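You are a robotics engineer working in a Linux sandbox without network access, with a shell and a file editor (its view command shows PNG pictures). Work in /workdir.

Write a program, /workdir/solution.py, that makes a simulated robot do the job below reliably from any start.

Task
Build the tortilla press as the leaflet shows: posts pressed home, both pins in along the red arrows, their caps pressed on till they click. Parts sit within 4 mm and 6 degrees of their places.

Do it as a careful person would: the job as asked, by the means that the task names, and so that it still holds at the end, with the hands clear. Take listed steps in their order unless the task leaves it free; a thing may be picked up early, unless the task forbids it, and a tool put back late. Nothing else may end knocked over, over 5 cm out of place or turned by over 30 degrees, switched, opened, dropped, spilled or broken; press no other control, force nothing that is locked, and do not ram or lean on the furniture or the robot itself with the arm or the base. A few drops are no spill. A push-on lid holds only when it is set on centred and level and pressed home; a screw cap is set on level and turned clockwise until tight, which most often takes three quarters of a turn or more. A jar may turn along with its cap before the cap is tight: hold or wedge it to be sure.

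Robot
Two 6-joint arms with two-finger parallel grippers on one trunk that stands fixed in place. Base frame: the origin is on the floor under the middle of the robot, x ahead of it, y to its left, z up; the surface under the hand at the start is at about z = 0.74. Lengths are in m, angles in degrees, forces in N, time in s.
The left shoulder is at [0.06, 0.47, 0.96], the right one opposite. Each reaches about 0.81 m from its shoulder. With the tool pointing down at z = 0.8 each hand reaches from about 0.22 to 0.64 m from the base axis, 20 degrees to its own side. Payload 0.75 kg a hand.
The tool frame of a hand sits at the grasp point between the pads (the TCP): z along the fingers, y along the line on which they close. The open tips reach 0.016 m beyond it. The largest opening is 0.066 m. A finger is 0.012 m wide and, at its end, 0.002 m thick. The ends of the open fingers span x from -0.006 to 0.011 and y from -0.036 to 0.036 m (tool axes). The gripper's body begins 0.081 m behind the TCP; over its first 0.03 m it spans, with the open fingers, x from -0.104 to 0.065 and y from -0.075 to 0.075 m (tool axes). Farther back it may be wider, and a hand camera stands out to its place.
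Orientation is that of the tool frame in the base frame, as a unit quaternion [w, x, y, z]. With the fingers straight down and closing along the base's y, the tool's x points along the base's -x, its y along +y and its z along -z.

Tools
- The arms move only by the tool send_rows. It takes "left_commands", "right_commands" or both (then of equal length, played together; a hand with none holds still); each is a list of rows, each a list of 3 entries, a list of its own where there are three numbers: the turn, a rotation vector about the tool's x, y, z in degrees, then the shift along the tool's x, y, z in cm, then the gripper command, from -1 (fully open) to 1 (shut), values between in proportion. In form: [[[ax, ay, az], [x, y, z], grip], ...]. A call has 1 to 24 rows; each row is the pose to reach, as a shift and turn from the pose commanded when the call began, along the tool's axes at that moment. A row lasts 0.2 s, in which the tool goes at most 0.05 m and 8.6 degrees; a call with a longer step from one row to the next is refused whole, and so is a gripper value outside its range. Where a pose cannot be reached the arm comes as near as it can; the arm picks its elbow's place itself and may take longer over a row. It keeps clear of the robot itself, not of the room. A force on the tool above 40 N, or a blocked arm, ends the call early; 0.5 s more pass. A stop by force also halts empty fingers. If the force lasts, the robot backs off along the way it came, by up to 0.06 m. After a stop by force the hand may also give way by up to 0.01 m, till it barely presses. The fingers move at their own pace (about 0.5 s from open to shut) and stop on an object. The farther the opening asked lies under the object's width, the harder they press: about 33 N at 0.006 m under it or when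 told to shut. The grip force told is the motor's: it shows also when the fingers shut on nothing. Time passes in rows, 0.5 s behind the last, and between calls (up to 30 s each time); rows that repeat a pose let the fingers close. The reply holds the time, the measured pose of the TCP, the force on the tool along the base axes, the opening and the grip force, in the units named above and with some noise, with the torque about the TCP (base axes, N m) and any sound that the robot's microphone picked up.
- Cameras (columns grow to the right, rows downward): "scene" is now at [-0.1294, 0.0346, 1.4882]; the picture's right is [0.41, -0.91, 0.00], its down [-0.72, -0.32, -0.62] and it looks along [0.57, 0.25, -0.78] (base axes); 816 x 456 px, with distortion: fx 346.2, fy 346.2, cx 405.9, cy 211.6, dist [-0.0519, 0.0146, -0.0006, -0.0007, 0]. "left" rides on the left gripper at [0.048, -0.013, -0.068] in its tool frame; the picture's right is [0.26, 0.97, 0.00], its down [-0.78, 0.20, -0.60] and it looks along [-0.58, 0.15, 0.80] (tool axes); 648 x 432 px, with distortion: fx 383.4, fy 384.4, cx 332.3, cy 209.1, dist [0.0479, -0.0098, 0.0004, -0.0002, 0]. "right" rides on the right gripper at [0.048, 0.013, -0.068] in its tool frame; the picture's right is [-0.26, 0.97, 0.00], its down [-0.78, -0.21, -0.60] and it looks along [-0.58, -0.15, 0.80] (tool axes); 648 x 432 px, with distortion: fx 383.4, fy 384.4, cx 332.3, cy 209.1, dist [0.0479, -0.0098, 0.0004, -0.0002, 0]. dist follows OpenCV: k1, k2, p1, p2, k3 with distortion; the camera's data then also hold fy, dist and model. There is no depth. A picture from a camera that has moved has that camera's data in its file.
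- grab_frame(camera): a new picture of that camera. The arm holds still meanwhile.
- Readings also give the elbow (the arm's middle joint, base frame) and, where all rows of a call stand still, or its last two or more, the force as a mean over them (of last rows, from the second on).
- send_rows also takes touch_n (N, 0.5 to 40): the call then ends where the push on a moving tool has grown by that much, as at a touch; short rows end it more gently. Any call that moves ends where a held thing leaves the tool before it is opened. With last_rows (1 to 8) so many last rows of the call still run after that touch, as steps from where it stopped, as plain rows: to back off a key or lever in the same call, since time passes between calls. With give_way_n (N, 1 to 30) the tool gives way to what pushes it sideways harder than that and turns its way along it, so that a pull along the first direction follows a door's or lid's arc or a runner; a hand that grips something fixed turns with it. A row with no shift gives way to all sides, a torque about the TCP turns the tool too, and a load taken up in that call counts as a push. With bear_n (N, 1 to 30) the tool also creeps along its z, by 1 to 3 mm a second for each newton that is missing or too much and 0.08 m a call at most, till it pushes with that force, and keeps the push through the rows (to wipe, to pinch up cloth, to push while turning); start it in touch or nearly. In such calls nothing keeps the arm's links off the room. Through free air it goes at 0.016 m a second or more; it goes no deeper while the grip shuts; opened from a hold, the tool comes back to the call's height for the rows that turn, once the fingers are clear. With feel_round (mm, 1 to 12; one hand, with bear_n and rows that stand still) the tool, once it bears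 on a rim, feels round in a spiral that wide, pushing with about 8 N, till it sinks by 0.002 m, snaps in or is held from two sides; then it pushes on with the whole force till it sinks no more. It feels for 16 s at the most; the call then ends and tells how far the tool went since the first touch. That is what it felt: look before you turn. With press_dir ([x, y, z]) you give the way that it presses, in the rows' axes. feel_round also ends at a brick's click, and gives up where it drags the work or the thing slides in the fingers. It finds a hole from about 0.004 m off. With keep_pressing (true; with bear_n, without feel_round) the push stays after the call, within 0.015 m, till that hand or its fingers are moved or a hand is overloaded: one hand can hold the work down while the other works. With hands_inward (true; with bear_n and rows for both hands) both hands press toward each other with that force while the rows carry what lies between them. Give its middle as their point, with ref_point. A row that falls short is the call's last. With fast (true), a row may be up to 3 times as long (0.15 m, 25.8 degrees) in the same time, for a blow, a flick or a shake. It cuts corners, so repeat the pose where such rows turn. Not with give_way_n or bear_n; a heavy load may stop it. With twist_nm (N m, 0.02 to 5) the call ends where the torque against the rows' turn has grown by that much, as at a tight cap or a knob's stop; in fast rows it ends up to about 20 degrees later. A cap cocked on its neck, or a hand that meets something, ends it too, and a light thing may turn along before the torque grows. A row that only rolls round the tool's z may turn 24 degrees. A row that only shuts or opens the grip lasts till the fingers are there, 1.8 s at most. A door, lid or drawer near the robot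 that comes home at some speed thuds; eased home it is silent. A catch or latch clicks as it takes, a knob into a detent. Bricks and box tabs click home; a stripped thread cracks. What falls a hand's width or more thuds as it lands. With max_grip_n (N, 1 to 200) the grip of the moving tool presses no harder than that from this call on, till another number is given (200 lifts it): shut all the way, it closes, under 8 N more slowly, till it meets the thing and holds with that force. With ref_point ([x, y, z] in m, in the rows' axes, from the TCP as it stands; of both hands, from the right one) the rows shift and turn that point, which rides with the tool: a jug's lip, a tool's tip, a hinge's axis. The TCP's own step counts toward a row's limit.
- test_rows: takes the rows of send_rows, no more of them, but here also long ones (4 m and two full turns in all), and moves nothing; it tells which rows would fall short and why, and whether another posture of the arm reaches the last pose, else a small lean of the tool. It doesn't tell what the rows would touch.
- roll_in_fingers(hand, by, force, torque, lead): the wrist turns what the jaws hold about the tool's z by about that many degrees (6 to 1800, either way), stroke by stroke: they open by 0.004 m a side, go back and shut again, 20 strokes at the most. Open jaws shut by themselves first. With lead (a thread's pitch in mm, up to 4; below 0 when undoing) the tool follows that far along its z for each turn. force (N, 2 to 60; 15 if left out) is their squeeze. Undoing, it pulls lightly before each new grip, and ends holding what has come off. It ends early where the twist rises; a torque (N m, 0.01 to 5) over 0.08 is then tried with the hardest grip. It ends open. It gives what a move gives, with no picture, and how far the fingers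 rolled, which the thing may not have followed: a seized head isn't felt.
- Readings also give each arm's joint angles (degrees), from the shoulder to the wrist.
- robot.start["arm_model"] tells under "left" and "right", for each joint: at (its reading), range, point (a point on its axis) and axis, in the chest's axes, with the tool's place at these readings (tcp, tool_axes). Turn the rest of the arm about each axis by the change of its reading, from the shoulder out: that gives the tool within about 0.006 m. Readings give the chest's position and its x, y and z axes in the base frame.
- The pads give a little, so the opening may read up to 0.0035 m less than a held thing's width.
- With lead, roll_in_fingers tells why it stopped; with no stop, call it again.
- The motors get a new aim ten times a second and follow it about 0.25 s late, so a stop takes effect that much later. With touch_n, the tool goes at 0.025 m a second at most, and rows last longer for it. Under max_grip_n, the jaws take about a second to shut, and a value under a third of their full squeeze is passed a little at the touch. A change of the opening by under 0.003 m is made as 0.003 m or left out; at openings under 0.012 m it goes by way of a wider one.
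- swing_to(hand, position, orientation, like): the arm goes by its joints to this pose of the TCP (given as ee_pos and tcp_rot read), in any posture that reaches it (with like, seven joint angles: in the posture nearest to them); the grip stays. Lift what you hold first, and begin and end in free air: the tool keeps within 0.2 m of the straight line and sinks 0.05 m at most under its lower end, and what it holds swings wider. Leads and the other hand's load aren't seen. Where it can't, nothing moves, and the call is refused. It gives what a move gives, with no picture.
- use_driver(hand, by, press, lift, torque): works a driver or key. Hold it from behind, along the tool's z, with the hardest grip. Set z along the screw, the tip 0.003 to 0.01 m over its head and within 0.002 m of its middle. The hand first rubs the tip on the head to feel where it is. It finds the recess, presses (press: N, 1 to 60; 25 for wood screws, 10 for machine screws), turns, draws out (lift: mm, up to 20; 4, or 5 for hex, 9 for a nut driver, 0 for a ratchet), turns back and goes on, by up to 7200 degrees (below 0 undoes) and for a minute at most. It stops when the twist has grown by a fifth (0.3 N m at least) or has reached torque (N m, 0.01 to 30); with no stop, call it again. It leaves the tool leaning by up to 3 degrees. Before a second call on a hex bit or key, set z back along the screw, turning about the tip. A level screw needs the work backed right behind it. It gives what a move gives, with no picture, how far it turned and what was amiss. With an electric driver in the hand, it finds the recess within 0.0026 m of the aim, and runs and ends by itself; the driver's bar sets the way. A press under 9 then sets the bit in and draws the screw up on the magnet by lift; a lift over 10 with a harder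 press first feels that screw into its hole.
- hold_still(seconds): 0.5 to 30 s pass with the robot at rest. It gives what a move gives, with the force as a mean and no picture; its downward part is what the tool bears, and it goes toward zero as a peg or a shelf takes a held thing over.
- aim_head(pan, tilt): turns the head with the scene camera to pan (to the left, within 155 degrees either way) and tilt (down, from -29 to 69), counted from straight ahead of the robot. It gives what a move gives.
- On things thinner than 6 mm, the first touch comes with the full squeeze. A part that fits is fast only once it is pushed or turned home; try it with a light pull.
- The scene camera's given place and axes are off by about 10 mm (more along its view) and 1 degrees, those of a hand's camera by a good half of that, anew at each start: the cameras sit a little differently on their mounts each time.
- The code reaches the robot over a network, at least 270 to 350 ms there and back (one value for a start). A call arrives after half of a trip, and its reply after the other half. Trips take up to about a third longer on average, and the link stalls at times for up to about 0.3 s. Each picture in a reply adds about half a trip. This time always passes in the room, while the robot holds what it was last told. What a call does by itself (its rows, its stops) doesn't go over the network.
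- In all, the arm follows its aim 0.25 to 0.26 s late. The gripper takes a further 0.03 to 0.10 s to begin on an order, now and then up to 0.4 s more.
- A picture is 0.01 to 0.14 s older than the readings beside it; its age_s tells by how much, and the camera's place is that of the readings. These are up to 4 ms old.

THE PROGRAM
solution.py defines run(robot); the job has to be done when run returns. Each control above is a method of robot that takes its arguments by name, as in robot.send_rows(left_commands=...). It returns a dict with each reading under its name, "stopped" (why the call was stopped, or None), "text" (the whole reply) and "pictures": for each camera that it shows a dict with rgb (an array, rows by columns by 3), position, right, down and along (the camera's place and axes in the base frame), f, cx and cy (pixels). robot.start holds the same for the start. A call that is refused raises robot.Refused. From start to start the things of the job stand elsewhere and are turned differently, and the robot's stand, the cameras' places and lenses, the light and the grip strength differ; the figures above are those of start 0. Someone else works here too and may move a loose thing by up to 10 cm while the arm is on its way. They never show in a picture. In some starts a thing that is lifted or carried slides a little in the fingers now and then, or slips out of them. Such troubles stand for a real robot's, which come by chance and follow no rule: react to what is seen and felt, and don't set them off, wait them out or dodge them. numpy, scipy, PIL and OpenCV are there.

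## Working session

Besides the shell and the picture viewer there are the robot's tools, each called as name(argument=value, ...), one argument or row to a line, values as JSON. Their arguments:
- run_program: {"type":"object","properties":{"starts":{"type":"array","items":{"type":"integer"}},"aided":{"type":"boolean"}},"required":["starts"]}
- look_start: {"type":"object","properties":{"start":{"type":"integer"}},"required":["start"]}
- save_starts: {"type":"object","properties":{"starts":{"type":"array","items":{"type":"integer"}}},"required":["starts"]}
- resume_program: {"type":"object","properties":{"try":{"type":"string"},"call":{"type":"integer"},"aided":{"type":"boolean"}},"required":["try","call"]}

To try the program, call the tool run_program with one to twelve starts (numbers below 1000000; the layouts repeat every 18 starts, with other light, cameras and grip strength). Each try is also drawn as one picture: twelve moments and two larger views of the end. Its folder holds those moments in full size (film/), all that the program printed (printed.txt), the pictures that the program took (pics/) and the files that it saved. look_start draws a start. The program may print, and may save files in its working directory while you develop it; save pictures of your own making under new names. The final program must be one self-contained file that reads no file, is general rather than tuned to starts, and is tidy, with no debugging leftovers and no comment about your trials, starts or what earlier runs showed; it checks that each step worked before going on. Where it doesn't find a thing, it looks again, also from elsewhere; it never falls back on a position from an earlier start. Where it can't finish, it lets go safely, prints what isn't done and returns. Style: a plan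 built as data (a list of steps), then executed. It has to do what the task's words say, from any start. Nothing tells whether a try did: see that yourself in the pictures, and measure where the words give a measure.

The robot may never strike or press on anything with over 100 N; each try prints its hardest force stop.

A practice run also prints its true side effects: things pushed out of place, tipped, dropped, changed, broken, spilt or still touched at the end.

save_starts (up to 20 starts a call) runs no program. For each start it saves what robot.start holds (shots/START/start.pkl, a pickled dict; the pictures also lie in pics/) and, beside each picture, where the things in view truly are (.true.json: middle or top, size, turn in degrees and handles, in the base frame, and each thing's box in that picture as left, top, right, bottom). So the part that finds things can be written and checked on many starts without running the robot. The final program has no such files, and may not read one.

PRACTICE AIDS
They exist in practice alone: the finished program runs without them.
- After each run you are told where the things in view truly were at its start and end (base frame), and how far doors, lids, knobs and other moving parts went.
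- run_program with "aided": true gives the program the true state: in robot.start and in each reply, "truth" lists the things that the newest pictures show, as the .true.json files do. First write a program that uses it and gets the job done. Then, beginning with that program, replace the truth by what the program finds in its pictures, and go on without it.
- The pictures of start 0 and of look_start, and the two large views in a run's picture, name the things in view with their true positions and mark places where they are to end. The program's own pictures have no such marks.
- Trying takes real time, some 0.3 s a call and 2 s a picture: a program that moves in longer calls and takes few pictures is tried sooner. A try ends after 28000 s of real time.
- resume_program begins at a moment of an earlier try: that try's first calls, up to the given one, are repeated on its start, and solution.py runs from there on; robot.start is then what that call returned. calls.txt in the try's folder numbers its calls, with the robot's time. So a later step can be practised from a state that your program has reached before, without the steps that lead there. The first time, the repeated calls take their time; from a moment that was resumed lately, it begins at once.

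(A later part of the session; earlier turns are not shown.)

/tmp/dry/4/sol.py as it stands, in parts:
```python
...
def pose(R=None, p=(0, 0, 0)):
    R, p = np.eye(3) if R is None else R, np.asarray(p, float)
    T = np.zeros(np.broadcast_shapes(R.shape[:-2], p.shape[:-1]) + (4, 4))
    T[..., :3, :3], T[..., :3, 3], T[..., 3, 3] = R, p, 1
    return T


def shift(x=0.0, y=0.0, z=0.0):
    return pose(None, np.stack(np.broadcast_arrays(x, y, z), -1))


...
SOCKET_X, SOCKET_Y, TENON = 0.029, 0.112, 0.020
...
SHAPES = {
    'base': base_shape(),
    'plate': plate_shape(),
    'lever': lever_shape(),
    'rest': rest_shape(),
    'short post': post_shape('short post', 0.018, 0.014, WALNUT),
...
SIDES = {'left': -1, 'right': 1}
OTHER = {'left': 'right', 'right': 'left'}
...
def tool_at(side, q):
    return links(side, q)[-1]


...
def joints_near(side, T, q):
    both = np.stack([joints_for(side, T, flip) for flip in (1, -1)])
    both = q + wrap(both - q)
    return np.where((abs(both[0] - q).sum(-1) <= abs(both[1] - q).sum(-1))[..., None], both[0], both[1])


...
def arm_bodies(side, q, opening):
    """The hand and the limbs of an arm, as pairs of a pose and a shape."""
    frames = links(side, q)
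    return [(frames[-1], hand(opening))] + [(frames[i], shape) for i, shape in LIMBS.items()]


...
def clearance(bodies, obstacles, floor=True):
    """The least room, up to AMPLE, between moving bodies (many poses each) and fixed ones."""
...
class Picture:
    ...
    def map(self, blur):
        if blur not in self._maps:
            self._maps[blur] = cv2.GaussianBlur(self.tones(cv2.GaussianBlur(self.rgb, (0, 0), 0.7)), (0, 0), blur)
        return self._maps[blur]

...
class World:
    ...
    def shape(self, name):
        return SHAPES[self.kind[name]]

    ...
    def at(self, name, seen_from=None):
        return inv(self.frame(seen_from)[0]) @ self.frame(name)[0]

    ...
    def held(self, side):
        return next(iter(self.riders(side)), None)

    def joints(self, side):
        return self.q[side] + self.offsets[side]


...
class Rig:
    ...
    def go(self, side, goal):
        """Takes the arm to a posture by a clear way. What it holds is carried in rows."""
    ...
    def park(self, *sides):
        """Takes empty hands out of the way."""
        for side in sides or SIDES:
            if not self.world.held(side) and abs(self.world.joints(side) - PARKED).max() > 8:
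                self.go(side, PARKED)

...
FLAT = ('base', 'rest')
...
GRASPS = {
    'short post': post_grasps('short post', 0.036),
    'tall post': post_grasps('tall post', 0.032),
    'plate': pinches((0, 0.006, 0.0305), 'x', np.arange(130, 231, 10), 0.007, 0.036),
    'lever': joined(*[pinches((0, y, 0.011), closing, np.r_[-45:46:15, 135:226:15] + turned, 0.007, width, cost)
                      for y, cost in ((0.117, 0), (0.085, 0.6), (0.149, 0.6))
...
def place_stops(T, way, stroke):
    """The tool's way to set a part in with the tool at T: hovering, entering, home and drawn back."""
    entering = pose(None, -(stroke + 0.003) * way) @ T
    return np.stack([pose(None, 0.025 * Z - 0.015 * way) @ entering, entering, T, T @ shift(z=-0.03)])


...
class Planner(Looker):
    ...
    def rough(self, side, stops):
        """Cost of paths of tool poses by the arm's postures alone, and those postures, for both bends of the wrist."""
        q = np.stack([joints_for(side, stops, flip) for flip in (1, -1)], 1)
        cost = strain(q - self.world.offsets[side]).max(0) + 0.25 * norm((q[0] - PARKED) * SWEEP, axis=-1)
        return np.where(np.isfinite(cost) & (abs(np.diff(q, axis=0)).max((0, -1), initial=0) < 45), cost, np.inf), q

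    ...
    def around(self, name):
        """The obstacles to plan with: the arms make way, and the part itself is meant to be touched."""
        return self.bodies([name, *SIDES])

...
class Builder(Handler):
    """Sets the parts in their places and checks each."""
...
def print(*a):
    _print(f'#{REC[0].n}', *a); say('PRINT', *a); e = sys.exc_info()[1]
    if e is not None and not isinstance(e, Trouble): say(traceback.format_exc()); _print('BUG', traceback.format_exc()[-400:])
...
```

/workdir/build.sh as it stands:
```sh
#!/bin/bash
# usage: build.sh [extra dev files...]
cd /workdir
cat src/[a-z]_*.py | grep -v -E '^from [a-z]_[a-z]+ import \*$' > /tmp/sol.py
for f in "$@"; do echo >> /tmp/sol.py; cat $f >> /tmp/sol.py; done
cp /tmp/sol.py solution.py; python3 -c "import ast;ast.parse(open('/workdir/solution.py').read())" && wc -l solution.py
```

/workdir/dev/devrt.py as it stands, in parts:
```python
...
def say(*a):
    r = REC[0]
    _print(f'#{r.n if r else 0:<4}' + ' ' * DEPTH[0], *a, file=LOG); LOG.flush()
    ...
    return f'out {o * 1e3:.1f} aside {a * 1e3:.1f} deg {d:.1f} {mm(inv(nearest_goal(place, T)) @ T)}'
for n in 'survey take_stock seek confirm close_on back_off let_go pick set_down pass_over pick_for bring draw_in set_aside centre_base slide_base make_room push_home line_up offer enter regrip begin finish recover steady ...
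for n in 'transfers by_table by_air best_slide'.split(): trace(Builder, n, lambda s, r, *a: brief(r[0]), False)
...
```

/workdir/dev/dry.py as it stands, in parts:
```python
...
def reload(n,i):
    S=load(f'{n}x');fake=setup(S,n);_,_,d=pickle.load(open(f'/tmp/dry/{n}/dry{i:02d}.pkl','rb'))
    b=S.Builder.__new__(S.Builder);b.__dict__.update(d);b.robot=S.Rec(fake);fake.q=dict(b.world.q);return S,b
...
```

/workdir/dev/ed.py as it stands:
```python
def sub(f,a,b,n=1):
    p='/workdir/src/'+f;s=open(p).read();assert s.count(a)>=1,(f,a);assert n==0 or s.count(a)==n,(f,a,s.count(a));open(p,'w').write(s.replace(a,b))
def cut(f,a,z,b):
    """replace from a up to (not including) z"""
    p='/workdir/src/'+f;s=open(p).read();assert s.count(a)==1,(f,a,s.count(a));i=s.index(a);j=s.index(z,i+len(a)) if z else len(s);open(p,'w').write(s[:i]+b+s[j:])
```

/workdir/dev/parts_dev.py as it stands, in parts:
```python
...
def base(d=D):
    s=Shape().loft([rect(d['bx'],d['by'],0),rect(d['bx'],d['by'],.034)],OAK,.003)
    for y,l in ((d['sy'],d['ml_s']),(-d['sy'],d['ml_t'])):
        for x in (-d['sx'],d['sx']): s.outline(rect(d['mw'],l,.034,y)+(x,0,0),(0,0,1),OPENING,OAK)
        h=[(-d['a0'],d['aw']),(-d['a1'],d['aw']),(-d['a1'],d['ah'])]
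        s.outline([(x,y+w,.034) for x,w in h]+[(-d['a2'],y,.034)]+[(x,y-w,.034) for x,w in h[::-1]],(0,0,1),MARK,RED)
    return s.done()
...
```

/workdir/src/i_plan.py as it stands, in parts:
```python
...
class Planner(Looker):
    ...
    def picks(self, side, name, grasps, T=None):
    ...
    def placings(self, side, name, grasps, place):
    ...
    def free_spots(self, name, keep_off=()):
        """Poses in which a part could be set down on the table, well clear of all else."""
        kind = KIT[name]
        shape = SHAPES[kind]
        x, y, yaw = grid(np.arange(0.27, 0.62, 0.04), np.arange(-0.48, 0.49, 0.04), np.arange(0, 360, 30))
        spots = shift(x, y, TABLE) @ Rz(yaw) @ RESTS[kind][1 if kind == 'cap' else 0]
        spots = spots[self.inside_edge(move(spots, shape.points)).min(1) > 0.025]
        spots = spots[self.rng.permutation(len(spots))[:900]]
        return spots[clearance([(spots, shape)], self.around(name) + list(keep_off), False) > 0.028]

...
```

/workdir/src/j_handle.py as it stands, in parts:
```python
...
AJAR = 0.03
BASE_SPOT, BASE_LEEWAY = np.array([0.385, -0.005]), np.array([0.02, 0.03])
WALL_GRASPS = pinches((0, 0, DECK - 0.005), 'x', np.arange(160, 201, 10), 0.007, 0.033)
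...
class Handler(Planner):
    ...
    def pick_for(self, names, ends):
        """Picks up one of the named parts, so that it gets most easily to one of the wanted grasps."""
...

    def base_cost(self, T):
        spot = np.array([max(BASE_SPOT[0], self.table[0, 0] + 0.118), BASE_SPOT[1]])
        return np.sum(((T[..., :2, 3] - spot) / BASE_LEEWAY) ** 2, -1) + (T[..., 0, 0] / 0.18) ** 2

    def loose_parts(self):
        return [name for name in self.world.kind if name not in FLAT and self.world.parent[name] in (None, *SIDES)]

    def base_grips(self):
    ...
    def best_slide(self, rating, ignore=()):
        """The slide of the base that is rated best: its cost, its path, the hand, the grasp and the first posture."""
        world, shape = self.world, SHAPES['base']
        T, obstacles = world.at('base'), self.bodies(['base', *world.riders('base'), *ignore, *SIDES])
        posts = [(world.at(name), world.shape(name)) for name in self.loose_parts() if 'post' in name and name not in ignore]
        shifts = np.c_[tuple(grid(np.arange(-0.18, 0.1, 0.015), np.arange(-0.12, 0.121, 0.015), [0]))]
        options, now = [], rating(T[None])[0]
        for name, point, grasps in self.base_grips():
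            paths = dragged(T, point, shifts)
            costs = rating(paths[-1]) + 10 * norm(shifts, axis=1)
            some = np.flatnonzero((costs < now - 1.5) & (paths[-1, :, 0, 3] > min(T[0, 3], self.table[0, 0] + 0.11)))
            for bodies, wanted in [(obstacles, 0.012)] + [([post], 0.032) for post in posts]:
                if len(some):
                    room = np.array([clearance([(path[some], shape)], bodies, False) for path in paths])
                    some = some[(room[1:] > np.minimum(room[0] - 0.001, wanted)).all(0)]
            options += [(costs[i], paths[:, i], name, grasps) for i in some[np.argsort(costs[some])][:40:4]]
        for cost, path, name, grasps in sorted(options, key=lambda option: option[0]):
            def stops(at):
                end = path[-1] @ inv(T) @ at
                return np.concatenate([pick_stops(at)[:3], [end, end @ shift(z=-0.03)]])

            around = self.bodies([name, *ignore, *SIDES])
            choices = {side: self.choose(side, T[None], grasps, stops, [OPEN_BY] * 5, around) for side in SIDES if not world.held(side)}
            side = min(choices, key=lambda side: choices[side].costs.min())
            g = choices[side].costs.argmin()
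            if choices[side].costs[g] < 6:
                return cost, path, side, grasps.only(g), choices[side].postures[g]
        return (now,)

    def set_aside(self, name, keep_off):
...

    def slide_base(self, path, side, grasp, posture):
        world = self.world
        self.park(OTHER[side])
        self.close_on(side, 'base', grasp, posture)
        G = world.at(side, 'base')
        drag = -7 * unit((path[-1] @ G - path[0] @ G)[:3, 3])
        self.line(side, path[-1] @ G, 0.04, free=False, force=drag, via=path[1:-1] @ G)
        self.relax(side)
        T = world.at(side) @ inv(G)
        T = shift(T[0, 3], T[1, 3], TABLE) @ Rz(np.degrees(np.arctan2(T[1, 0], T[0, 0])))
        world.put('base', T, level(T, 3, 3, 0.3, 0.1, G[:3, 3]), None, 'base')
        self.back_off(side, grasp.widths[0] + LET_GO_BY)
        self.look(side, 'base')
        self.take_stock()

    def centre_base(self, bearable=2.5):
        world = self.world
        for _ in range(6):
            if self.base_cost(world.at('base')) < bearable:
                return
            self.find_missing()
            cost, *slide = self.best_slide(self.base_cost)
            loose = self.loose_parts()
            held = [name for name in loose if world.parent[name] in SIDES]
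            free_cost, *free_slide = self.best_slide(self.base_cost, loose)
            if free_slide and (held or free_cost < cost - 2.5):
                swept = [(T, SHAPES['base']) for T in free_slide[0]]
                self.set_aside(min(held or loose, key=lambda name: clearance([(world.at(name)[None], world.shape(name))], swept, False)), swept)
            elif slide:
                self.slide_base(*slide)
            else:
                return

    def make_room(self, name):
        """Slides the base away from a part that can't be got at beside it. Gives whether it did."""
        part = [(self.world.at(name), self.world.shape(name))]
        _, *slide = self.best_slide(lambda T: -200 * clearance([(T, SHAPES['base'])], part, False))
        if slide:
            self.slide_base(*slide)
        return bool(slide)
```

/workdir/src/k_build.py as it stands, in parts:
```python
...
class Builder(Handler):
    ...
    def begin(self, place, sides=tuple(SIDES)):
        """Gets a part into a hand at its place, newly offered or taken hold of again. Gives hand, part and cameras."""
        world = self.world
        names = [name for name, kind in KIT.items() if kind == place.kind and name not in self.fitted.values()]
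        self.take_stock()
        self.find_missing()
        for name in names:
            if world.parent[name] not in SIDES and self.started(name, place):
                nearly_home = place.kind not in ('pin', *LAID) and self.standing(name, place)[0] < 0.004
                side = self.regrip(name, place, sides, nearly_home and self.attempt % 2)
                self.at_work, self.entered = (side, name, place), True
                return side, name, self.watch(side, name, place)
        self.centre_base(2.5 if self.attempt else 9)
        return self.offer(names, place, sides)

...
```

```bash
cd /workdir; python3 - <<'E'
import sys;sys.path.insert(0,'dev')
from ed import *
sub('j_handle.py',"np.array([0.385, -0.005]), np.array([0.02, 0.03])","np.array([0.385, -0.005]), np.array([0.02, 0.026])")
sub('j_handle.py',"(T[..., 0, 0] / 0.18) ** 2","(T[..., 0, 0] * SOCKET_Y / BASE_LEEWAY[1]) ** 2")
sub('j_handle.py',"(costs < now - 1.5)","(costs < now - 0.8)")
sub('k_build.py',"self.centre_base(2.5 if self.attempt else 9)","self.centre_base(1.5 if self.attempt else 9)")
E
python3 dev/dry.py 8 4 17 16
```

```text
4 t=44 calls=26 pics=7 cpu=2 base [392. -57. -80.] slide_r=1 | #26 bring the base within reach: there is no room to set the plate aside | #26 bring the base within reach: there is no room to set the plate aside | #26 clear the hands: there is no room to set the plate aside | #26 clear the hands: there is no room to set the plate aside | #26 Not done: bring the base within reach, first short post, second short post, first tall post, second tall p
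8 t=346 calls=208 pics=70 cpu=23 base [408. -58. -96.] slide_r=1 down=1 drag=2 | #207 plate: there is no way to get a good hold of the plate | #208 plate: there is no room to set the plate aside | #208 clear the hands: there is no room to set the plate aside | #208 clear the hands: there is no room to set the plate aside | #208 Not done: plate, plate pin, plate cap, lever, lever pin, lever cap, look the press over
17 t=877 calls=529 pics=170 cpu=74 base [ 390.  -43. -101.] slide_r=2 down=2 air=3 | #529 The press is built.
16 t=897 calls=540 pics=175 cpu=68 base [390.  81.  78.] slide=3 down=1 air=4 drag=1 | #540 The press is built.
```

```bash
cd /workdir; cat > /tmp/t.py <<'E'
import sys;sys.path.insert(0,'/workdir/dev')
from dry import *;from top import top
S,b=reload(8,6)
G=S.GRASPS['plate'];base=b.world.at('base');P=S.PLATE;way=-S.Z
for dy in (0,0.02,0.03,0.04):
  print('dy',dy)
  T=S.shift(y=dy)@base@P.goal@G.poses
  st=S.place_stops(T,way,P.stroke)
  c,q=b.rough('left',st)
  for i in range(len(T)):
    f=c[:,i].argmin()
    if dy==0 or np.isfinite(c[f,i]):
      room=[S.clearance(S.arm_bodies('left',q[k,f,i][None],0.04),[(S.shift(y=dy)@a,s) for a,s in b.around('plate')],False)[0].round(3) if np.isfinite(q[k,f,i]).all() else None for k in range(4)]
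      print(i,T[i,:3,2].round(2),c[f,i].round(1),q[0,f,i].round(),q[2,f,i].round(),room)
E
python3 /tmp/t.py | sed 's/np.float64//g' | head -70
```

```text
dy 0
0 [-0.76  0.07 -0.64] inf [47. nan nan nan nan nan] [47. nan nan nan nan nan] [None, None, None, None]
1 [-0.76  0.07 -0.64] inf [47. nan nan nan nan nan] [47. nan nan nan nan nan] [None, None, None, None]
2 [-0.64  0.06 -0.77] inf [48. nan nan nan nan nan] [48. nan nan nan nan nan] [None, None, None, None]
3 [-0.64  0.06 -0.77] inf [48. nan nan nan nan nan] [48. nan nan nan nan nan] [None, None, None, None]
4 [-0.5   0.05 -0.87] inf [50. nan nan nan nan nan] [50. nan nan nan nan nan] [None, None, None, None]
5 [-0.5   0.05 -0.87] inf [49. nan nan nan nan nan] [49. nan nan nan nan nan] [None, None, None, None]
6 [-0.34  0.03 -0.94] inf [52. nan nan nan nan nan] [52. nan nan nan nan nan] [None, None, None, None]
7 [-0.34  0.03 -0.94] inf [51. nan nan nan nan nan] [51. nan nan nan nan nan] [None, None, None, None]
8 [-0.17  0.02 -0.98] inf [54. nan nan nan nan nan] [54. nan nan nan nan nan] [None, None, None, None]
9 [-0.17  0.02 -0.98] inf [53. nan nan nan nan nan] [53. nan nan nan nan nan] [None, None, None, None]
10 [-0.  0. -1.] inf [57. nan nan nan nan nan] [57. nan nan nan nan nan] [None, None, None, None]
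11 [-0.  0. -1.] inf [56. nan nan nan nan nan] [56. nan nan nan nan nan] [None, None, None, None]
12 [ 0.17 -0.02 -0.98] inf [59. nan nan nan nan nan] [59. nan nan nan nan nan] [None, None, None, None]
13 [ 0.17 -0.02 -0.98] inf [58. nan nan nan nan nan] [58. nan nan nan nan nan] [None, None, None, None]
14 [ 0.34 -0.03 -0.94] 4.4 [  62.   61.   26.  -17.   82. -123.] [  62.   63.   36.  -18.   71. -119.] [(0.05), (0.036), (0.007), (0.036)]
15 [ 0.34 -0.03 -0.94] inf [61. nan nan nan nan nan] [ 61.  65.  31. -17.  73.  59.] [None, (0.031), (0.018), (0.023)]
16 [ 0.5  -0.05 -0.87] 1.3 [  65.   53.   44.  -27.   69. -114.] [  65.   58.   49.  -30.   60. -109.] [(0.05), (0.015), (-0.011), (0.015)]
17 [ 0.5  -0.05 -0.87] 1.5 [ 64.  54.  41. -27.  70.  64.] [ 64.  59.  46. -29.  62.  69.] [(0.043), (0.017), (0.007), (0.01)]
18 [ 0.64 -0.06 -0.77] 0.8 [  67.   50.   54.  -40.   61. -103.] [ 67.  56.  57. -44.  55. -96.] [(0.028), (-0.003), (-0.016), (0.003)]
19 [ 0.64 -0.06 -0.77] 0.9 [ 67.  51.  52. -40.  62.  76.] [ 67.  56.  55. -43.  55.  82.] [(0.037), (0.01), (-0.009), (-0.004)]
20 [ 0.76 -0.07 -0.64] 0.8 [ 70.  49.  61. -55.  57. -90.] [ 70.  56.  62. -59.  53. -82.] [(0.006), (-0.016), (-0.016), (-0.008)]
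21 [ 0.76 -0.07 -0.64] 0.8 [ 69.  49.  60. -54.  58.  88.] [ 69.  56.  61. -59.  53.  96.] [(0.026), (-0.002), (-0.014), (-0.016)]
dy 0.02
14 [ 0.34 -0.03 -0.94] 1.1 [  61.   52.   42.  -17.   74. -121.] [  61.   56.   48.  -18.   65. -118.] [(0.05), (0.036), (0.007), (0.036)]
15 [ 0.34 -0.03 -0.94] 1.4 [ 60.  54.  38. -17.  76.  57.] [ 60.  58.  45. -18.  66.  60.] [(0.05), (0.031), (0.018), (0.023)]
16 [ 0.5  -0.05 -0.87] 0.5 [  64.   48.   55.  -28.   64. -112.] [  64.   53.   58.  -31.   56. -107.] [(0.05), (0.015), (-0.011), (0.015)]
17 [ 0.5  -0.05 -0.87] 0.6 [ 63.  49.  52. -28.  65.  66.] [ 63.  54.  56. -30.  57.  71.] [(0.043), (0.017), (0.007), (0.01)]
18 [ 0.64 -0.06 -0.77] 0.4 [  66.   46.   63.  -42.   57. -100.] [ 66.  52.  65. -46.  51. -93.] [(0.028), (-0.003), (-0.016), (0.003)]
19 [ 0.64 -0.06 -0.77] 0.4 [ 66.  46.  61. -41.  58.  78.] [ 66.  52.  64. -45.  52.  85.] [(0.037), (0.01), (-0.009), (-0.004)]
20 [ 0.76 -0.07 -0.64] 0.5 [ 69.  45.  69. -57.  55. -86.] [ 69.  53.  70. -62.  51. -78.] [(0.006), (-0.016), (-0.016), (-0.008)]
21 [ 0.76 -0.07 -0.64] 0.4 [ 68.  45.  68. -56.  55.  92.] [ 68.  52.  69. -61.  51. 100.] [(0.026), (-0.002), (-0.014), (-0.016)]
dy 0.03
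12 [ 0.17 -0.02 -0.98] 2.7 [  58.   58.   31.   -8.   86. -128.] [  58.   60.   40.   -8.   74. -126.] [(0.05), (0.05), (0.023), (0.05)]
13 [ 0.17 -0.02 -0.98] 5.9 [57. 62. 22. -8. 90. 51.] [57. 62. 35. -8. 77. 53.] [(0.05), (0.039), (0.023), (0.038)]
14 [ 0.34 -0.03 -0.94] 0.6 [  60.   49.   48.  -17.   71. -121.] [  60.   54.   53.  -18.   62. -118.] [(0.05), (0.036), (0.007), (0.036)]
15 [ 0.34 -0.03 -0.94] 0.8 [ 60.  51.  44. -17.  73.  58.] [ 60.  55.  50. -18.  64.  61.] [(0.05), (0.031), (0.018), (0.023)]
16 [ 0.5  -0.05 -0.87] 0.4 [  63.   45.   59.  -29.   62. -112.] [  63.   51.   62.  -32.   54. -106.] [(0.05), (0.015), (-0.011), (0.015)]
17 [ 0.5  -0.05 -0.87] 0.4 [ 63.  46.  56. -28.  63.  67.] [ 63.  52.  60. -31.  55.  72.] [(0.043), (0.017), (0.007), (0.01)]
18 [ 0.64 -0.06 -0.77] 0.3 [ 66.  43.  67. -43.  56. -99.] [ 66.  50.  69. -47.  50. -91.] [(0.028), (-0.003), (-0.016), (0.003)]
19 [ 0.64 -0.06 -0.77] 0.3 [ 65.  44.  65. -42.  56.  79.] [ 65.  50.  67. -46.  50.  87.] [(0.037), (0.01), (-0.009), (-0.004)]
20 [ 0.76 -0.07 -0.64] 0.3 [ 68.  43.  73. -58.  54. -85.] [ 68.  51.  73. -64.  50. -76.] [(0.006), (-0.016), (-0.016), (-0.008)]
21 [ 0.76 -0.07 -0.64] 0.3 [ 68.  43.  71. -57.  54.  93.] [ 68.  51.  72. -63.  50. 102.] [(0.026), (-0.002), (-0.014), (-0.016)]
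dy 0.04
12 [ 0.17 -0.02 -0.98] 1.3 [  57.   54.   38.   -8.   82. -128.] [  57.   57.   46.   -8.   71. -126.] [(0.05), (0.05), (0.023), (0.05)]
13 [ 0.17 -0.02 -0.98] 2.1 [56. 56. 33. -8. 85. 51.] [56. 59. 42. -8. 73. 53.] [(0.05), (0.039), (0.023), (0.038)]
14 [ 0.34 -0.03 -0.94] 0.4 [  60.   47.   53.  -17.   69. -121.] [  60.   52.   58.  -19.   60. -118.] [(0.05), (0.036), (0.007), (0.036)]
15 [ 0.34 -0.03 -0.94] 0.5 [ 59.  48.  50. -17.  71.  58.] [ 59.  53.  55. -18.  61.  61.] [(0.05), (0.031), (0.018), (0.023)]
16 [ 0.5  -0.05 -0.87] 0.3 [  63.   43.   63.  -29.   60. -111.] [  63.   49.   66.  -32.   52. -105.] [(0.05), (0.015), (-0.011), (0.015)]
17 [ 0.5  -0.05 -0.87] 0.3 [ 62.  44.  61. -28.  61.  67.] [ 62.  50.  64. -31.  53.  73.] [(0.043), (0.017), (0.007), (0.01)]
18 [ 0.64 -0.06 -0.77] 0.3 [ 66.  42.  70. -43.  54. -98.] [ 66.  48.  72. -48.  48. -90.] [(0.028), (-0.003), (-0.016), (0.003)]
19 [ 0.64 -0.06 -0.77] 0.3 [ 65.  42.  69. -43.  55.  80.] [ 65.  48.  71. -47.  49.  88.] [(0.037), (0.01), (-0.009), (-0.004)]
20 [ 0.76 -0.07 -0.64] 0.3 [ 68.  42.  76. -59.  52. -83.] [ 68.  49.  76. -65.  49. -74.] [(0.006), (-0.016), (-0.016), (-0.008)]
21 [ 0.76 -0.07 -0.64] 0.3 [ 67.  41.  75. -58.  53.  95.] [ 67.  49.  76. -64.  49. 104.] [(0.026), (-0.002), (-0.014), (-0.016)]
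```

```bash
cd /workdir; python3 - <<'E'
import sys;sys.path.insert(0,'dev')
from ed import *
sub('k_build.py',"self.centre_base(1.5 if self.attempt else 9)","self.centre_base(9 / (1 + 3 * self.attempt))")
sub('j_handle.py',"""        return [name for name in self.world.kind if name not in FLAT and self.world.parent[name] in (None, *SIDES)]
""","""        return [name for name in self.world.kind if name not in (*FLAT, 'plate') and self.world.parent[name] is None]
""")
cut('j_handle.py',"            loose = self.loose_parts()\n","            elif slide:","""            loose = self.loose_parts() * (not any(map(world.held, SIDES)))
            free_cost, *free_slide = self.best_slide(self.base_cost, loose)
            if free_cost < cost - 2.5:
                swept = [(T, SHAPES['base']) for T in free_slide[0]]
                self.set_aside(min(loose, key=lambda name: clearance([(world.at(name)[None], world.shape(name))], swept, False)), swept)
""")
sub('j_handle.py',"""    def slide_base(self, path, side, grasp, posture):
        world = self.world
        self.park(OTHER[side])
""","""    def stand_aside(self, side):
        \"\"\"Takes a hand out of the way; what it holds stays as level as it is.\"\"\"
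        if self.world.held(side):
            ahead = self.world.joints(side) * (0, 1, 1, 1, 1, 1)
            self.go(side, joints_near(side, pose(tool_at(side, ahead)[:3, :3], (0.45, -SIDES[side] * 0.37, 0.93)), ahead))
        self.park(side)

    def slide_base(self, path, side, grasp, posture):
        world = self.world
        self.stand_aside(OTHER[side])
""")
E
python3 dev/dry.py 8 4 17 16
```

```text
4 t=373 calls=225 pics=75 cpu=23 base [384. -31. -97.] slide_r=2 down=2 | #208 plate: there is no way to get a good hold of the plate | #225 plate: there is no way to get a good hold of the plate | #225 clear the hands: there is no room to set the plate aside | #225 clear the hands: there is no room to set the plate aside | #225 Not done: plate, plate pin, plate cap, lever, lever pin, lever cap, look the press over
8 t=379 calls=225 pics=74 cpu=25 base [418. -30. -79.] slide_r=2 down=1 drag=2 | #207 plate: there is no way to get a good hold of the plate | #225 plate: there is no way to get a good hold of the plate | #225 clear the hands: there is no room to set the plate aside | #225 clear the hands: there is no room to set the plate aside | #225 Not done: plate, plate pin, plate cap, lever, lever pin, lever cap, look the press over
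16 t=897 calls=540 pics=175 cpu=67 base [390.  81.  78.] slide=3 down=1 air=4 drag=1 | #540 The press is built.
17 t=877 calls=529 pics=170 cpu=73 base [ 390.  -43. -101.] slide_r=2 down=2 air=3 | #529 The press is built.
```

```bash
cd /workdir; python3 - <<'E'
import sys;sys.path.insert(0,'dev')
from ed import *
sub('j_handle.py',"""    def base_cost(self, T):
        spot = np.array([max(BASE_SPOT[0], self.table[0, 0] + 0.118), BASE_SPOT[1]])
        return np.sum(((T[..., :2, 3] - spot) / BASE_LEEWAY) ** 2, -1) + (T[..., 0, 0] * SOCKET_Y / BASE_LEEWAY[1]) ** 2
""","""    def off_centre(self, T):
        return T[..., :2, 3] - (max(BASE_SPOT[0], self.table[0, 0] + 0.118), BASE_SPOT[1])

    def base_cost(self, T):
        return np.sum((self.off_centre(T) / BASE_LEEWAY) ** 2, -1) + (T[..., 0, 0] * SOCKET_Y / BASE_LEEWAY[1]) ** 2
""")
sub('j_handle.py',"""    def make_room(self, name):""","""    def lift_and_centre(self, name, place):
        \"\"\"Where no hand can take a part straight to its place, one lifts it out of the way while the other centres the base.\"\"\"
        world, grasps, base = self.world, GRASPS[place.kind], self.world.at('base')
        if world.parent[name] in SIDES or self.base_cost(base) < 1:
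            return
        if min((self.picks(side, name, grasps).costs + self.placings(side, name, grasps, place).costs).min() for side in SIDES) > 6:
            world.local['base'] = shift(*(-0.6 * self.off_centre(base))) @ base
            ends = {side: self.placings(side, name, grasps, place).costs for side in SIDES}
            world.local['base'] = base
            self.pick_for([name], ends)
            self.centre_base(1)

    def make_room(self, name):""")
sub('k_build.py',"""        self.centre_base(9 / (1 + 3 * self.attempt))
""","""        self.centre_base(9 / (1 + 3 * self.attempt))
        if place.kind == 'plate':
            self.lift_and_centre(names[0], place)
""")
sub('i_plan.py',"self.around(name) + list(keep_off), False) > 0.028]","self.around(name) + list(keep_off), False) > (0.014 if kind == 'plate' else 0.028)]")
sub('../dev/devrt.py',"slide_base make_room","slide_base stand_aside lift_and_centre make_room")
E
python3 dev/dry.py 8 4; awk '/======== 6/,/======== 7/' /tmp/dry/8/log.txt | grep -E '====|slide|picks|placings|transfers|stand_aside|route|PRINT|pick |set_down' | cut -c1-170 | head -40
```

```text
8 t=911 calls=538 pics=169 cpu=55 base [413. -10. -92.] slide_r=3 down=1 air=2 drag=2 | #538 The press is built.
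4 t=863 calls=515 pics=166 cpu=58 base [384. -31. -97.] slide_r=2 down=2 air=2 | #515 The press is built.
#193  ======== 6 plate  t=319.8 cpu=21
#193    < route left 1 [  0. -40. 122.   0.  98.   0.] 
#194    < route right 1 [  0. -40. 122.   0.  98.   0.] 
#196    < picks left plate 0.6 n 9 
#196    < placings left plate inf n 0 
#196    < picks right plate inf n 0 
#196    < placings right plate 0.2 n 8 
#196    < placings left plate 0.9 n 2 
#196    < placings right plate 0.3 n 6 
#196     < picks left plate 0.6 n 9 
#196     < picks right plate inf n 0 
#196     > pick left plate G[  -0.    7.   40. -116.  116.   20.] [556. 130. 740.   0.   0. -88.] [ 39.  46.  61. -15.  58.  48.]
#197       < route left 2 [ 39.  46.  61. -15.  58.  48.] 
#206     < best_slide 2.258 
#206     < best_slide 2.258 
#206     > slide_base [..] right G[ -29.  109.   62. -101.  101.   42.] [ 57.  47.  67. -51.  54.  89.]
#206      > stand_aside left
#206       < route left 1 [ 23.   7. 109. -21.  56.  74.] 
#209       < route right 1 [ 57.  47.  67. -51.  54.  89.] 
#221       < route right 1 [  0. -40. 122.   0.  98.   0.] 
#223     < best_slide 0.5078 
#223     < best_slide 0.5078 
#223     > slide_base [..] right G[ -31. -112.   97. -178.   -0.   24.] [ 57.  26.  85.  12.  58. -50.]
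#223      > stand_aside left
#223       < route left 1 [ 24.  12. 102. -22.  66.  96.] 
#225       < route right 1 [ 57.  26.  85.  12.  58. -50.] 
#237       < route right 1 [  0. -40. 122.   0.  98.   0.] 
#239     < placings left plate 0.6 n 3 
#239     < placings right plate 0.4 n 5 
#239     < placings left plate 0.6 n 1 
#239    < route left 1 [ 59.  48.  50. -18.  72.  61.] 
#244    < route right 1 [ 23.  50.  57.  63.  62. 129.] 
#263  ======== 7 plate pin  t=439.4 cpu=24
```

```bash
cd /workdir; python3 - <<'E'
import sys;sys.path.insert(0,'dev')
from ed import *
sub('j_handle.py',"0.37, 0.93))","0.37, 0.9))")
E
cat > dev/forcetips.py <<'E'
_carry2 = carry_out
LABEL = [None]
def carry_out(builder, label, *a):
    LABEL[0] = label
    return _carry2(builder, label, *a)
_press = Builder.press
def press(self, *work):
    global FORCES
    keep_forces = FORCES
    if self.attempt == 0 and LABEL[0] in ('second short post', 'first tall post', 'plate cap', 'lever cap'):
        FORCES = (3,); say('FORCED weak press')
    try: return _press(self, *work)
    finally: FORCES = keep_forces
Builder.press = press
E
./build.sh dev/devrt.py dev/forcetips.py
```

```text
2747 solution.py
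```

run_program(
  starts=[80,76,71,70,75,78,72,56],
  aided=true,
)

```text
start 80: the program ran to its end; ended at 1446 s after 769 calls; force stops 0; side effects: none; picture: runs/013_start80/film.png
truly, at the start (base frame, m): tortilla press base middle [0.498, -0.068, 0.757], turned -93.0 degrees; press plate middle [0.577, 0.131, 0.761], turned -88.0 degrees; lever middle [0.562, 0.302, 0.751], turned -71.0 degrees; steel pin middle [0.463, -0.326, 0.757], turned -28.0 degrees; steel pin middle [0.42, -0.303, 0.757], turned -28.0 degrees; short post middle [0.504, -0.2, 0.75], turned 179.0 degrees; short post middle [0.724, -0.286, 0.75], turned 95.0 degrees; tall post middle [0.617, -0.272, 0.75], turned 76.0 degrees; tall post middle [0.381, -0.231, 0.75], turned -158.0 degrees; red cap middle [0.418, -0.409, 0.756], turned -28.0 degrees; red cap middle [0.376, -0.386, 0.756], turned -28.0 degrees; pin rest middle [0.43, -0.338, 0.748], turned -118.0 degrees
truly, at the end (base frame, m): tortilla press base middle [0.403, -0.005, 0.757], turned -87.0 degrees; press plate middle [0.424, -0.003, 0.795], turned -87.0 degrees; lever middle [0.418, -0.003, 0.827], turned -86.0 degrees; steel pin middle [0.291, -0.012, 0.826], turned 3.0 degrees; steel pin middle [0.514, 0.001, 0.804], turned 2.0 degrees; short post middle [0.513, 0.031, 0.788], turned -87.0 degrees; short post middle [0.516, -0.027, 0.788], turned -87.0 degrees; tall post middle [0.289, 0.018, 0.799], turned -87.0 degrees; tall post middle [0.292, -0.04, 0.799], turned -87.0 degrees; red cap middle [0.517, -0.049, 0.804], turned 2.0 degrees; red cap middle [0.294, -0.062, 0.826], turned -177.0 degrees; pin rest middle [0.427, -0.336, 0.748], turned -119.0 degrees
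#171 second short post: the short post is 1.0 mm short of its place and 0.1 mm aside
#236 first tall post: the tall post is 1.4 mm short of its place and 0.3 mm aside
#503 plate cap: the cap did not click
#712 lever cap: the cap did not click
#769 The press is built.

start 76: the program ran to its end; ended at 1210 s after 645 calls; force stops 0; side effects: none; picture: runs/013_start76/film.png
truly, at the start (base frame, m): tortilla press base middle [0.42, -0.069, 0.757], turned -89.0 degrees; press plate middle [0.418, 0.137, 0.761], turned -82.0 degrees; lever middle [0.415, 0.313, 0.751], turned -77.0 degrees; steel pin middle [0.288, -0.318, 0.757], turned 5.0 degrees; steel pin middle [0.24, -0.323, 0.757], turned 5.0 degrees; short post middle [0.401, -0.259, 0.75], turned -74.0 degrees; short post middle [0.563, -0.38, 0.75], turned -147.0 degrees; tall post middle [0.493, -0.225, 0.75], turned -7.0 degrees; tall post middle [0.416, -0.407, 0.75], turned -109.0 degrees; red cap middle [0.296, -0.412, 0.756], turned 5.0 degrees; red cap middle [0.249, -0.416, 0.756], turned 5.0 degrees; pin rest middle [0.267, -0.346, 0.748], turned -85.0 degrees
truly, at the end (base frame, m): tortilla press base middle [0.388, -0.019, 0.757], turned -95.0 degrees; press plate middle [0.409, -0.02, 0.795], turned -95.0 degrees; lever middle [0.415, 0.313, 0.751], turned -77.0 degrees; steel pin middle [0.499, -0.026, 0.804], turned 175.0 degrees; steel pin middle [0.24, -0.323, 0.757], turned 5.0 degrees; short post middle [0.502, 0.0, 0.788], turned -95.0 degrees; short post middle [0.497, -0.057, 0.788], turned -94.0 degrees; tall post middle [0.278, 0.019, 0.799], turned -95.0 degrees; tall post middle [0.274, -0.039, 0.799], turned -95.0 degrees; red cap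 middle [0.495, -0.092, 0.784], turned 69.0 degrees; red cap middle [0.248, -0.416, 0.756], turned 6.0 degrees; pin rest middle [0.267, -0.346, 0.748], turned -85.0 degrees
#170 second short post: the short post is 1.0 mm short of its place and 0.4 mm aside
#235 first tall post: the tall post is 1.0 mm short of its place and 0.1 mm aside
#467 plate cap: the cap did not click
#506 plate cap: the cap did not click
#536 plate cap: the fingers did not close squarely on the pin
#570 plate cap: the cap did not click
#610 plate cap: the cap did not click
#624 plate cap: the cap is not where it was
#645 plate cap: the place for the cap is out of reach
#645 Not done: plate cap, lever, lever pin, lever cap, look the press over

start 71: the program ran to its end; ended at 1530 s after 805 calls; force stops 2, the hardest at 44 N; side effects: none; picture: runs/013_start71/film.png
truly, at the start (base frame, m): tortilla press base middle [0.434, -0.102, 0.757], turned -97.0 degrees; press plate middle [0.428, 0.142, 0.761], turned -98.0 degrees; lever middle [0.422, 0.318, 0.751], turned -74.0 degrees; steel pin middle [0.398, -0.284, 0.757], turned 4.0 degrees; steel pin middle [0.35, -0.287, 0.757], turned 4.0 degrees; short post middle [0.638, -0.157, 0.75], turned 171.0 degrees; short post middle [0.501, -0.346, 0.75], turned -32.0 degrees; tall post middle [0.612, -0.407, 0.75], turned 14.0 degrees; tall post middle [0.362, -0.475, 0.75], turned 58.0 degrees; red cap middle [0.404, -0.378, 0.756], turned 4.0 degrees; red cap middle [0.357, -0.381, 0.756], turned 4.0 degrees; pin rest middle [0.376, -0.312, 0.748], turned -86.0 degrees
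truly, at the end (base frame, m): tortilla press base middle [0.385, -0.035, 0.757], turned -94.0 degrees; press plate middle [0.406, -0.035, 0.795], turned -95.0 degrees; lever middle [0.4, -0.036, 0.827], turned -94.0 degrees; steel pin middle [0.273, -0.027, 0.826], turned -3.0 degrees; steel pin middle [0.497, -0.044, 0.804], turned -4.0 degrees; short post middle [0.494, -0.072, 0.788], turned -94.0 degrees; short post middle [0.499, -0.014, 0.788], turned -94.0 degrees; tall post middle [0.271, -0.056, 0.799], turned -94.0 degrees; tall post middle [0.275, 0.002, 0.799], turned -94.0 degrees; red cap middle [0.493, -0.094, 0.804], turned -4.0 degrees; red cap middle [0.27, -0.077, 0.826], turned 177.0 degrees; pin rest middle [0.373, -0.313, 0.748], turned -86.0 degrees
#58 first short post: the short post lies otherwise than expected
#154 second short post: the short post is 1.1 mm short of its place and 0.1 mm aside
#220 first tall post: the tall post is 1.3 mm short of its place and 0.1 mm aside
#471 plate cap: the cap did not click
#512 plate cap: the cap did not click
#532 plate cap: there is no way to take hold of the pin on the base
#744 lever cap: the cap did not click
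#805 The press is built.

start 70: the program ran to its end; ended at 1733 s after 891 calls; force stops 0; side effects: none; picture: runs/013_start70/film.png
truly, at the start (base frame, m): tortilla press base middle [0.401, 0.14, 0.757], turned 90.0 degrees; press plate middle [0.451, 0.35, 0.761], turned -86.0 degrees; lever middle [0.353, 0.522, 0.751], turned -77.0 degrees; steel pin middle [0.396, -0.087, 0.757], turned -15.0 degrees; steel pin middle [0.349, -0.074, 0.757], turned -15.0 degrees; short post middle [0.535, -0.019, 0.75], turned -42.0 degrees; short post middle [0.549, -0.164, 0.75], turned 124.0 degrees; tall post middle [0.254, -0.047, 0.75], turned -100.0 degrees; tall post middle [0.433, -0.257, 0.75], turned 161.0 degrees; red cap middle [0.371, -0.178, 0.756], turned -15.0 degrees; red cap middle [0.325, -0.165, 0.756], turned -15.0 degrees; pin rest middle [0.366, -0.106, 0.748], turned -105.0 degrees
truly, at the end (base frame, m): tortilla press base middle [0.366, 0.078, 0.757], turned 92.0 degrees; press plate middle [0.345, 0.078, 0.795], turned 92.0 degrees; lever middle [0.35, 0.077, 0.827], turned 91.0 degrees; steel pin middle [0.254, 0.076, 0.804], turned -178.0 degrees; steel pin middle [0.478, 0.082, 0.826], turned -179.0 degrees; short post middle [0.253, 0.104, 0.788], turned -88.0 degrees; short post middle [0.255, 0.046, 0.788], turned -88.0 degrees; tall post middle [0.479, 0.052, 0.799], turned -88.0 degrees; tall post middle [0.477, 0.11, 0.799], turned -88.0 degrees; red cap middle [0.252, 0.126, 0.804], turned -178.0 degrees; red cap middle [0.477, 0.132, 0.826], turned -179.0 degrees
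#24 bring the base within reach: the tall post is not where it was
#212 second short post: the short post is 1.4 mm short of its place and 0.1 mm aside
#294 first tall post: the tall post is 1.4 mm short of its place and 0.2 mm aside
#450 plate: the plate is -0.1 mm short of its place and 2.3 mm aside
#611 plate cap: the cap did not click
#837 lever cap: the cap did not click
#891 The press is built.

start 75: the program ran to its end; ended at 1567 s after 831 calls; force stops 0; side effects: none; picture: runs/013_start75/film.png
truly, at the start (base frame, m): tortilla press base middle [0.464, -0.011, 0.757], turned 88.0 degrees; press plate middle [0.442, 0.198, 0.761], turned -84.0 degrees; lever middle [0.384, 0.368, 0.751], turned -91.0 degrees; steel pin middle [0.36, -0.283, 0.757], turned 19.0 degrees; steel pin middle [0.315, -0.299, 0.757], turned 19.0 degrees; short post middle [0.217, 0.022, 0.75], turned -86.0 degrees; short post middle [0.559, -0.307, 0.75], turned -148.0 degrees; tall post middle [0.259, -0.142, 0.75], turned 18.0 degrees; tall post middle [0.498, -0.185, 0.75], turned 96.0 degrees; red cap middle [0.391, -0.372, 0.756], turned 19.0 degrees; red cap middle [0.345, -0.388, 0.756], turned 19.0 degrees; pin rest middle [0.346, -0.315, 0.748], turned -71.0 degrees; leaflet middle [0.732, -0.001, 0.873], turned -90.0 degrees
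truly, at the end (base frame, m): tortilla press base middle [0.407, -0.002, 0.757], turned 84.0 degrees; press plate middle [0.386, 0.0, 0.795], turned 84.0 degrees; lever middle [0.391, -0.002, 0.827], turned 85.0 degrees; steel pin middle [0.296, 0.009, 0.804], turned 174.0 degrees; steel pin middle [0.518, -0.012, 0.826], turned -6.0 degrees; short post middle [0.292, -0.02, 0.788], turned 85.0 degrees; short post middle [0.298, 0.038, 0.788], turned -95.0 degrees; tall post middle [0.515, -0.042, 0.799], turned -95.0 degrees; tall post middle [0.521, 0.016, 0.799], turned -96.0 degrees; red cap middle [0.301, 0.059, 0.804], turned -6.0 degrees; red cap middle [0.523, 0.038, 0.826], turned 174.0 degrees; pin rest middle [0.346, -0.316, 0.748], turned -71.0 degrees
#208 second short post: the short post is 0.8 mm short of its place and 0.1 mm aside
#314 first tall post: the tall post is 1.8 mm short of its place and 0.1 mm aside
#573 plate cap: the cap did not click
#774 lever cap: the cap did not click
#831 The press is built.

start 78: the program ran to its end; ended at 1574 s after 843 calls; force stops 3, the hardest at 45 N; side effects: none; picture: runs/013_start78/film.png
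truly, at the start (base frame, m): tortilla press base middle [0.455, 0.037, 0.757], turned -97.0 degrees; press plate middle [0.526, 0.259, 0.761], turned -101.0 degrees; lever middle [0.41, 0.452, 0.751], turned -77.0 degrees; steel pin middle [0.409, -0.197, 0.757], turned 9.0 degrees; steel pin middle [0.361, -0.205, 0.757], turned 9.0 degrees; short post middle [0.27, -0.108, 0.75], turned 88.0 degrees; short post middle [0.585, -0.149, 0.75], turned -158.0 degrees; tall post middle [0.269, 0.012, 0.75], turned -142.0 degrees; tall post middle [0.5, -0.142, 0.75], turned 71.0 degrees; red cap middle [0.424, -0.29, 0.756], turned 9.0 degrees; red cap middle [0.377, -0.298, 0.756], turned 9.0 degrees; pin rest middle [0.39, -0.227, 0.748], turned -81.0 degrees
truly, at the end (base frame, m): tortilla press base middle [0.397, 0.043, 0.757], turned -94.0 degrees; press plate middle [0.418, 0.043, 0.795], turned -94.0 degrees; lever middle [0.412, 0.043, 0.827], turned -93.0 degrees; steel pin middle [0.285, 0.049, 0.826], turned -3.0 degrees; steel pin middle [0.508, 0.035, 0.804], turned -4.0 degrees; short post middle [0.51, 0.065, 0.788], turned -94.0 degrees; short post middle [0.506, 0.007, 0.788], turned -94.0 degrees; tall post middle [0.283, 0.021, 0.799], turned 87.0 degrees; tall post middle [0.287, 0.079, 0.799], turned -94.0 degrees; red cap middle [0.505, -0.015, 0.804], turned -4.0 degrees; red cap middle [0.282, 0.0, 0.826], turned 177.0 degrees; pin rest middle [0.392, -0.227, 0.748], turned -80.0 degrees
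#237 second short post: the short post is 1.3 mm short of its place and 0.1 mm aside
#298 first tall post: the tall post is 1.8 mm short of its place and 0.1 mm aside
#546 plate cap: the cap did not click
#744 lever cap: the cap did not click
#784 lever cap: the cap did not click
#843 The press is built.

start 72: the program ran to its end; ended at 1477 s after 788 calls; force stops 0; side effects: none; picture: runs/013_start72/film.png
truly, at the start (base frame, m): tortilla press base middle [0.431, 0.035, 0.757], turned 83.0 degrees; press plate middle [0.4, 0.247, 0.761], turned -95.0 degrees; lever middle [0.408, 0.379, 0.751], turned -89.0 degrees; steel pin middle [0.345, -0.168, 0.757], turned -2.0 degrees; steel pin middle [0.297, -0.167, 0.757], turned -2.0 degrees; short post middle [0.732, -0.209, 0.75], turned 130.0 degrees; short post middle [0.659, -0.152, 0.75], turned -94.0 degrees; tall post middle [0.468, -0.162, 0.75], turned 30.0 degrees; tall post middle [0.474, -0.253, 0.75], turned -153.0 degrees; red cap middle [0.342, -0.262, 0.756], turned -2.0 degrees; red cap middle [0.294, -0.261, 0.756], turned -2.0 degrees; pin rest middle [0.321, -0.193, 0.748], turned -92.0 degrees
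truly, at the end (base frame, m): tortilla press base middle [0.381, 0.013, 0.757], turned 96.0 degrees; press plate middle [0.36, 0.01, 0.795], turned 96.0 degrees; lever middle [0.366, 0.01, 0.827], turned 97.0 degrees; steel pin middle [0.269, 0.001, 0.804], turned -174.0 degrees; steel pin middle [0.492, 0.026, 0.826], turned 7.0 degrees; short post middle [0.273, -0.029, 0.788], turned -84.0 degrees; short post middle [0.266, 0.029, 0.788], turned 96.0 degrees; tall post middle [0.489, 0.054, 0.799], turned -83.0 degrees; tall post middle [0.495, -0.004, 0.799], turned -83.0 degrees; red cap middle [0.486, 0.075, 0.826], turned 7.0 degrees; red cap middle [0.264, 0.051, 0.804], turned 6.0 degrees; pin rest middle [0.319, -0.194, 0.748], turned -91.0 degrees
#58 first short post: the short post slipped out of the right hand
#160 second short post: the short post is 1.0 mm short of its place and 0.2 mm aside
#228 first tall post: the tall post is 1.9 mm short of its place and 0.2 mm aside
#473 plate cap: the cap did not click
#526 lever: the lever slipped out of the left hand
#685 lever cap: the cap did not click
#724 lever cap: the cap did not click
#788 The press is built.

start 56: the program ran to its end; ended at 1543 s after 854 calls; force stops 3, the hardest at 40 N; side effects: none; picture: runs/013_start56/film.png
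truly, at the start (base frame, m): tortilla press base middle [0.358, 0.042, 0.757], turned -91.0 degrees; press plate middle [0.419, 0.237, 0.761], turned -91.0 degrees; lever middle [0.42, 0.402, 0.751], turned 84.0 degrees; steel pin middle [0.282, -0.194, 0.757], turned 15.0 degrees; steel pin middle [0.235, -0.206, 0.757], turned 15.0 degrees; short post middle [0.399, -0.195, 0.75], turned -126.0 degrees; short post middle [0.504, -0.246, 0.75], turned -83.0 degrees; tall post middle [0.412, -0.303, 0.75], turned 149.0 degrees; tall post middle [0.472, -0.114, 0.75], turned -67.0 degrees; red cap middle [0.306, -0.285, 0.756], turned 15.0 degrees; red cap middle [0.259, -0.297, 0.756], turned 15.0 degrees; pin rest middle [0.266, -0.225, 0.748], turned -75.0 degrees; leaflet middle [0.733, -0.055, 0.873], turned -91.0 degrees
truly, at the end (base frame, m): tortilla press base middle [0.39, -0.005, 0.757], turned -88.0 degrees; press plate middle [0.411, -0.004, 0.795], turned -88.0 degrees; lever middle [0.404, -0.002, 0.827], turned -87.0 degrees; steel pin middle [0.501, -0.001, 0.804], turned 2.0 degrees; steel pin middle [0.277, -0.01, 0.826], turned 2.0 degrees; short post middle [0.503, -0.03, 0.788], turned -88.0 degrees; short post middle [0.501, 0.028, 0.788], turned -88.0 degrees; tall post middle [0.279, -0.038, 0.799], turned -88.0 degrees; tall post middle [0.277, 0.02, 0.799], turned -88.0 degrees; red cap middle [0.508, -0.074, 0.784], turned 78.0 degrees; red cap middle [0.503, -0.051, 0.804], turned 2.0 degrees; pin rest middle [0.265, -0.225, 0.748], turned -74.0 degrees
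#188 second short post: the short post is 1.2 mm short of its place and 0.2 mm aside
#301 first tall post: the tall post is 1.6 mm short of its place and 0.2 mm aside
#533 plate cap: the cap did not click
#574 plate cap: the cap did not click
#613 plate cap: the cap did not click
#654 plate cap: the cap did not click
#848 lever cap: there is no way to pick up the cap
#849 lever cap: there is no way to pick up the cap
#850 lever cap: there is no way to pick up the cap
#851 lever cap: there is no way to pick up the cap
#852 lever cap: there is no way to pick up the cap
#853 lever cap: there is no way to pick up the cap
#854 lever cap: there is no way to pick up the cap
#854 Not done: lever cap, look the press over
```

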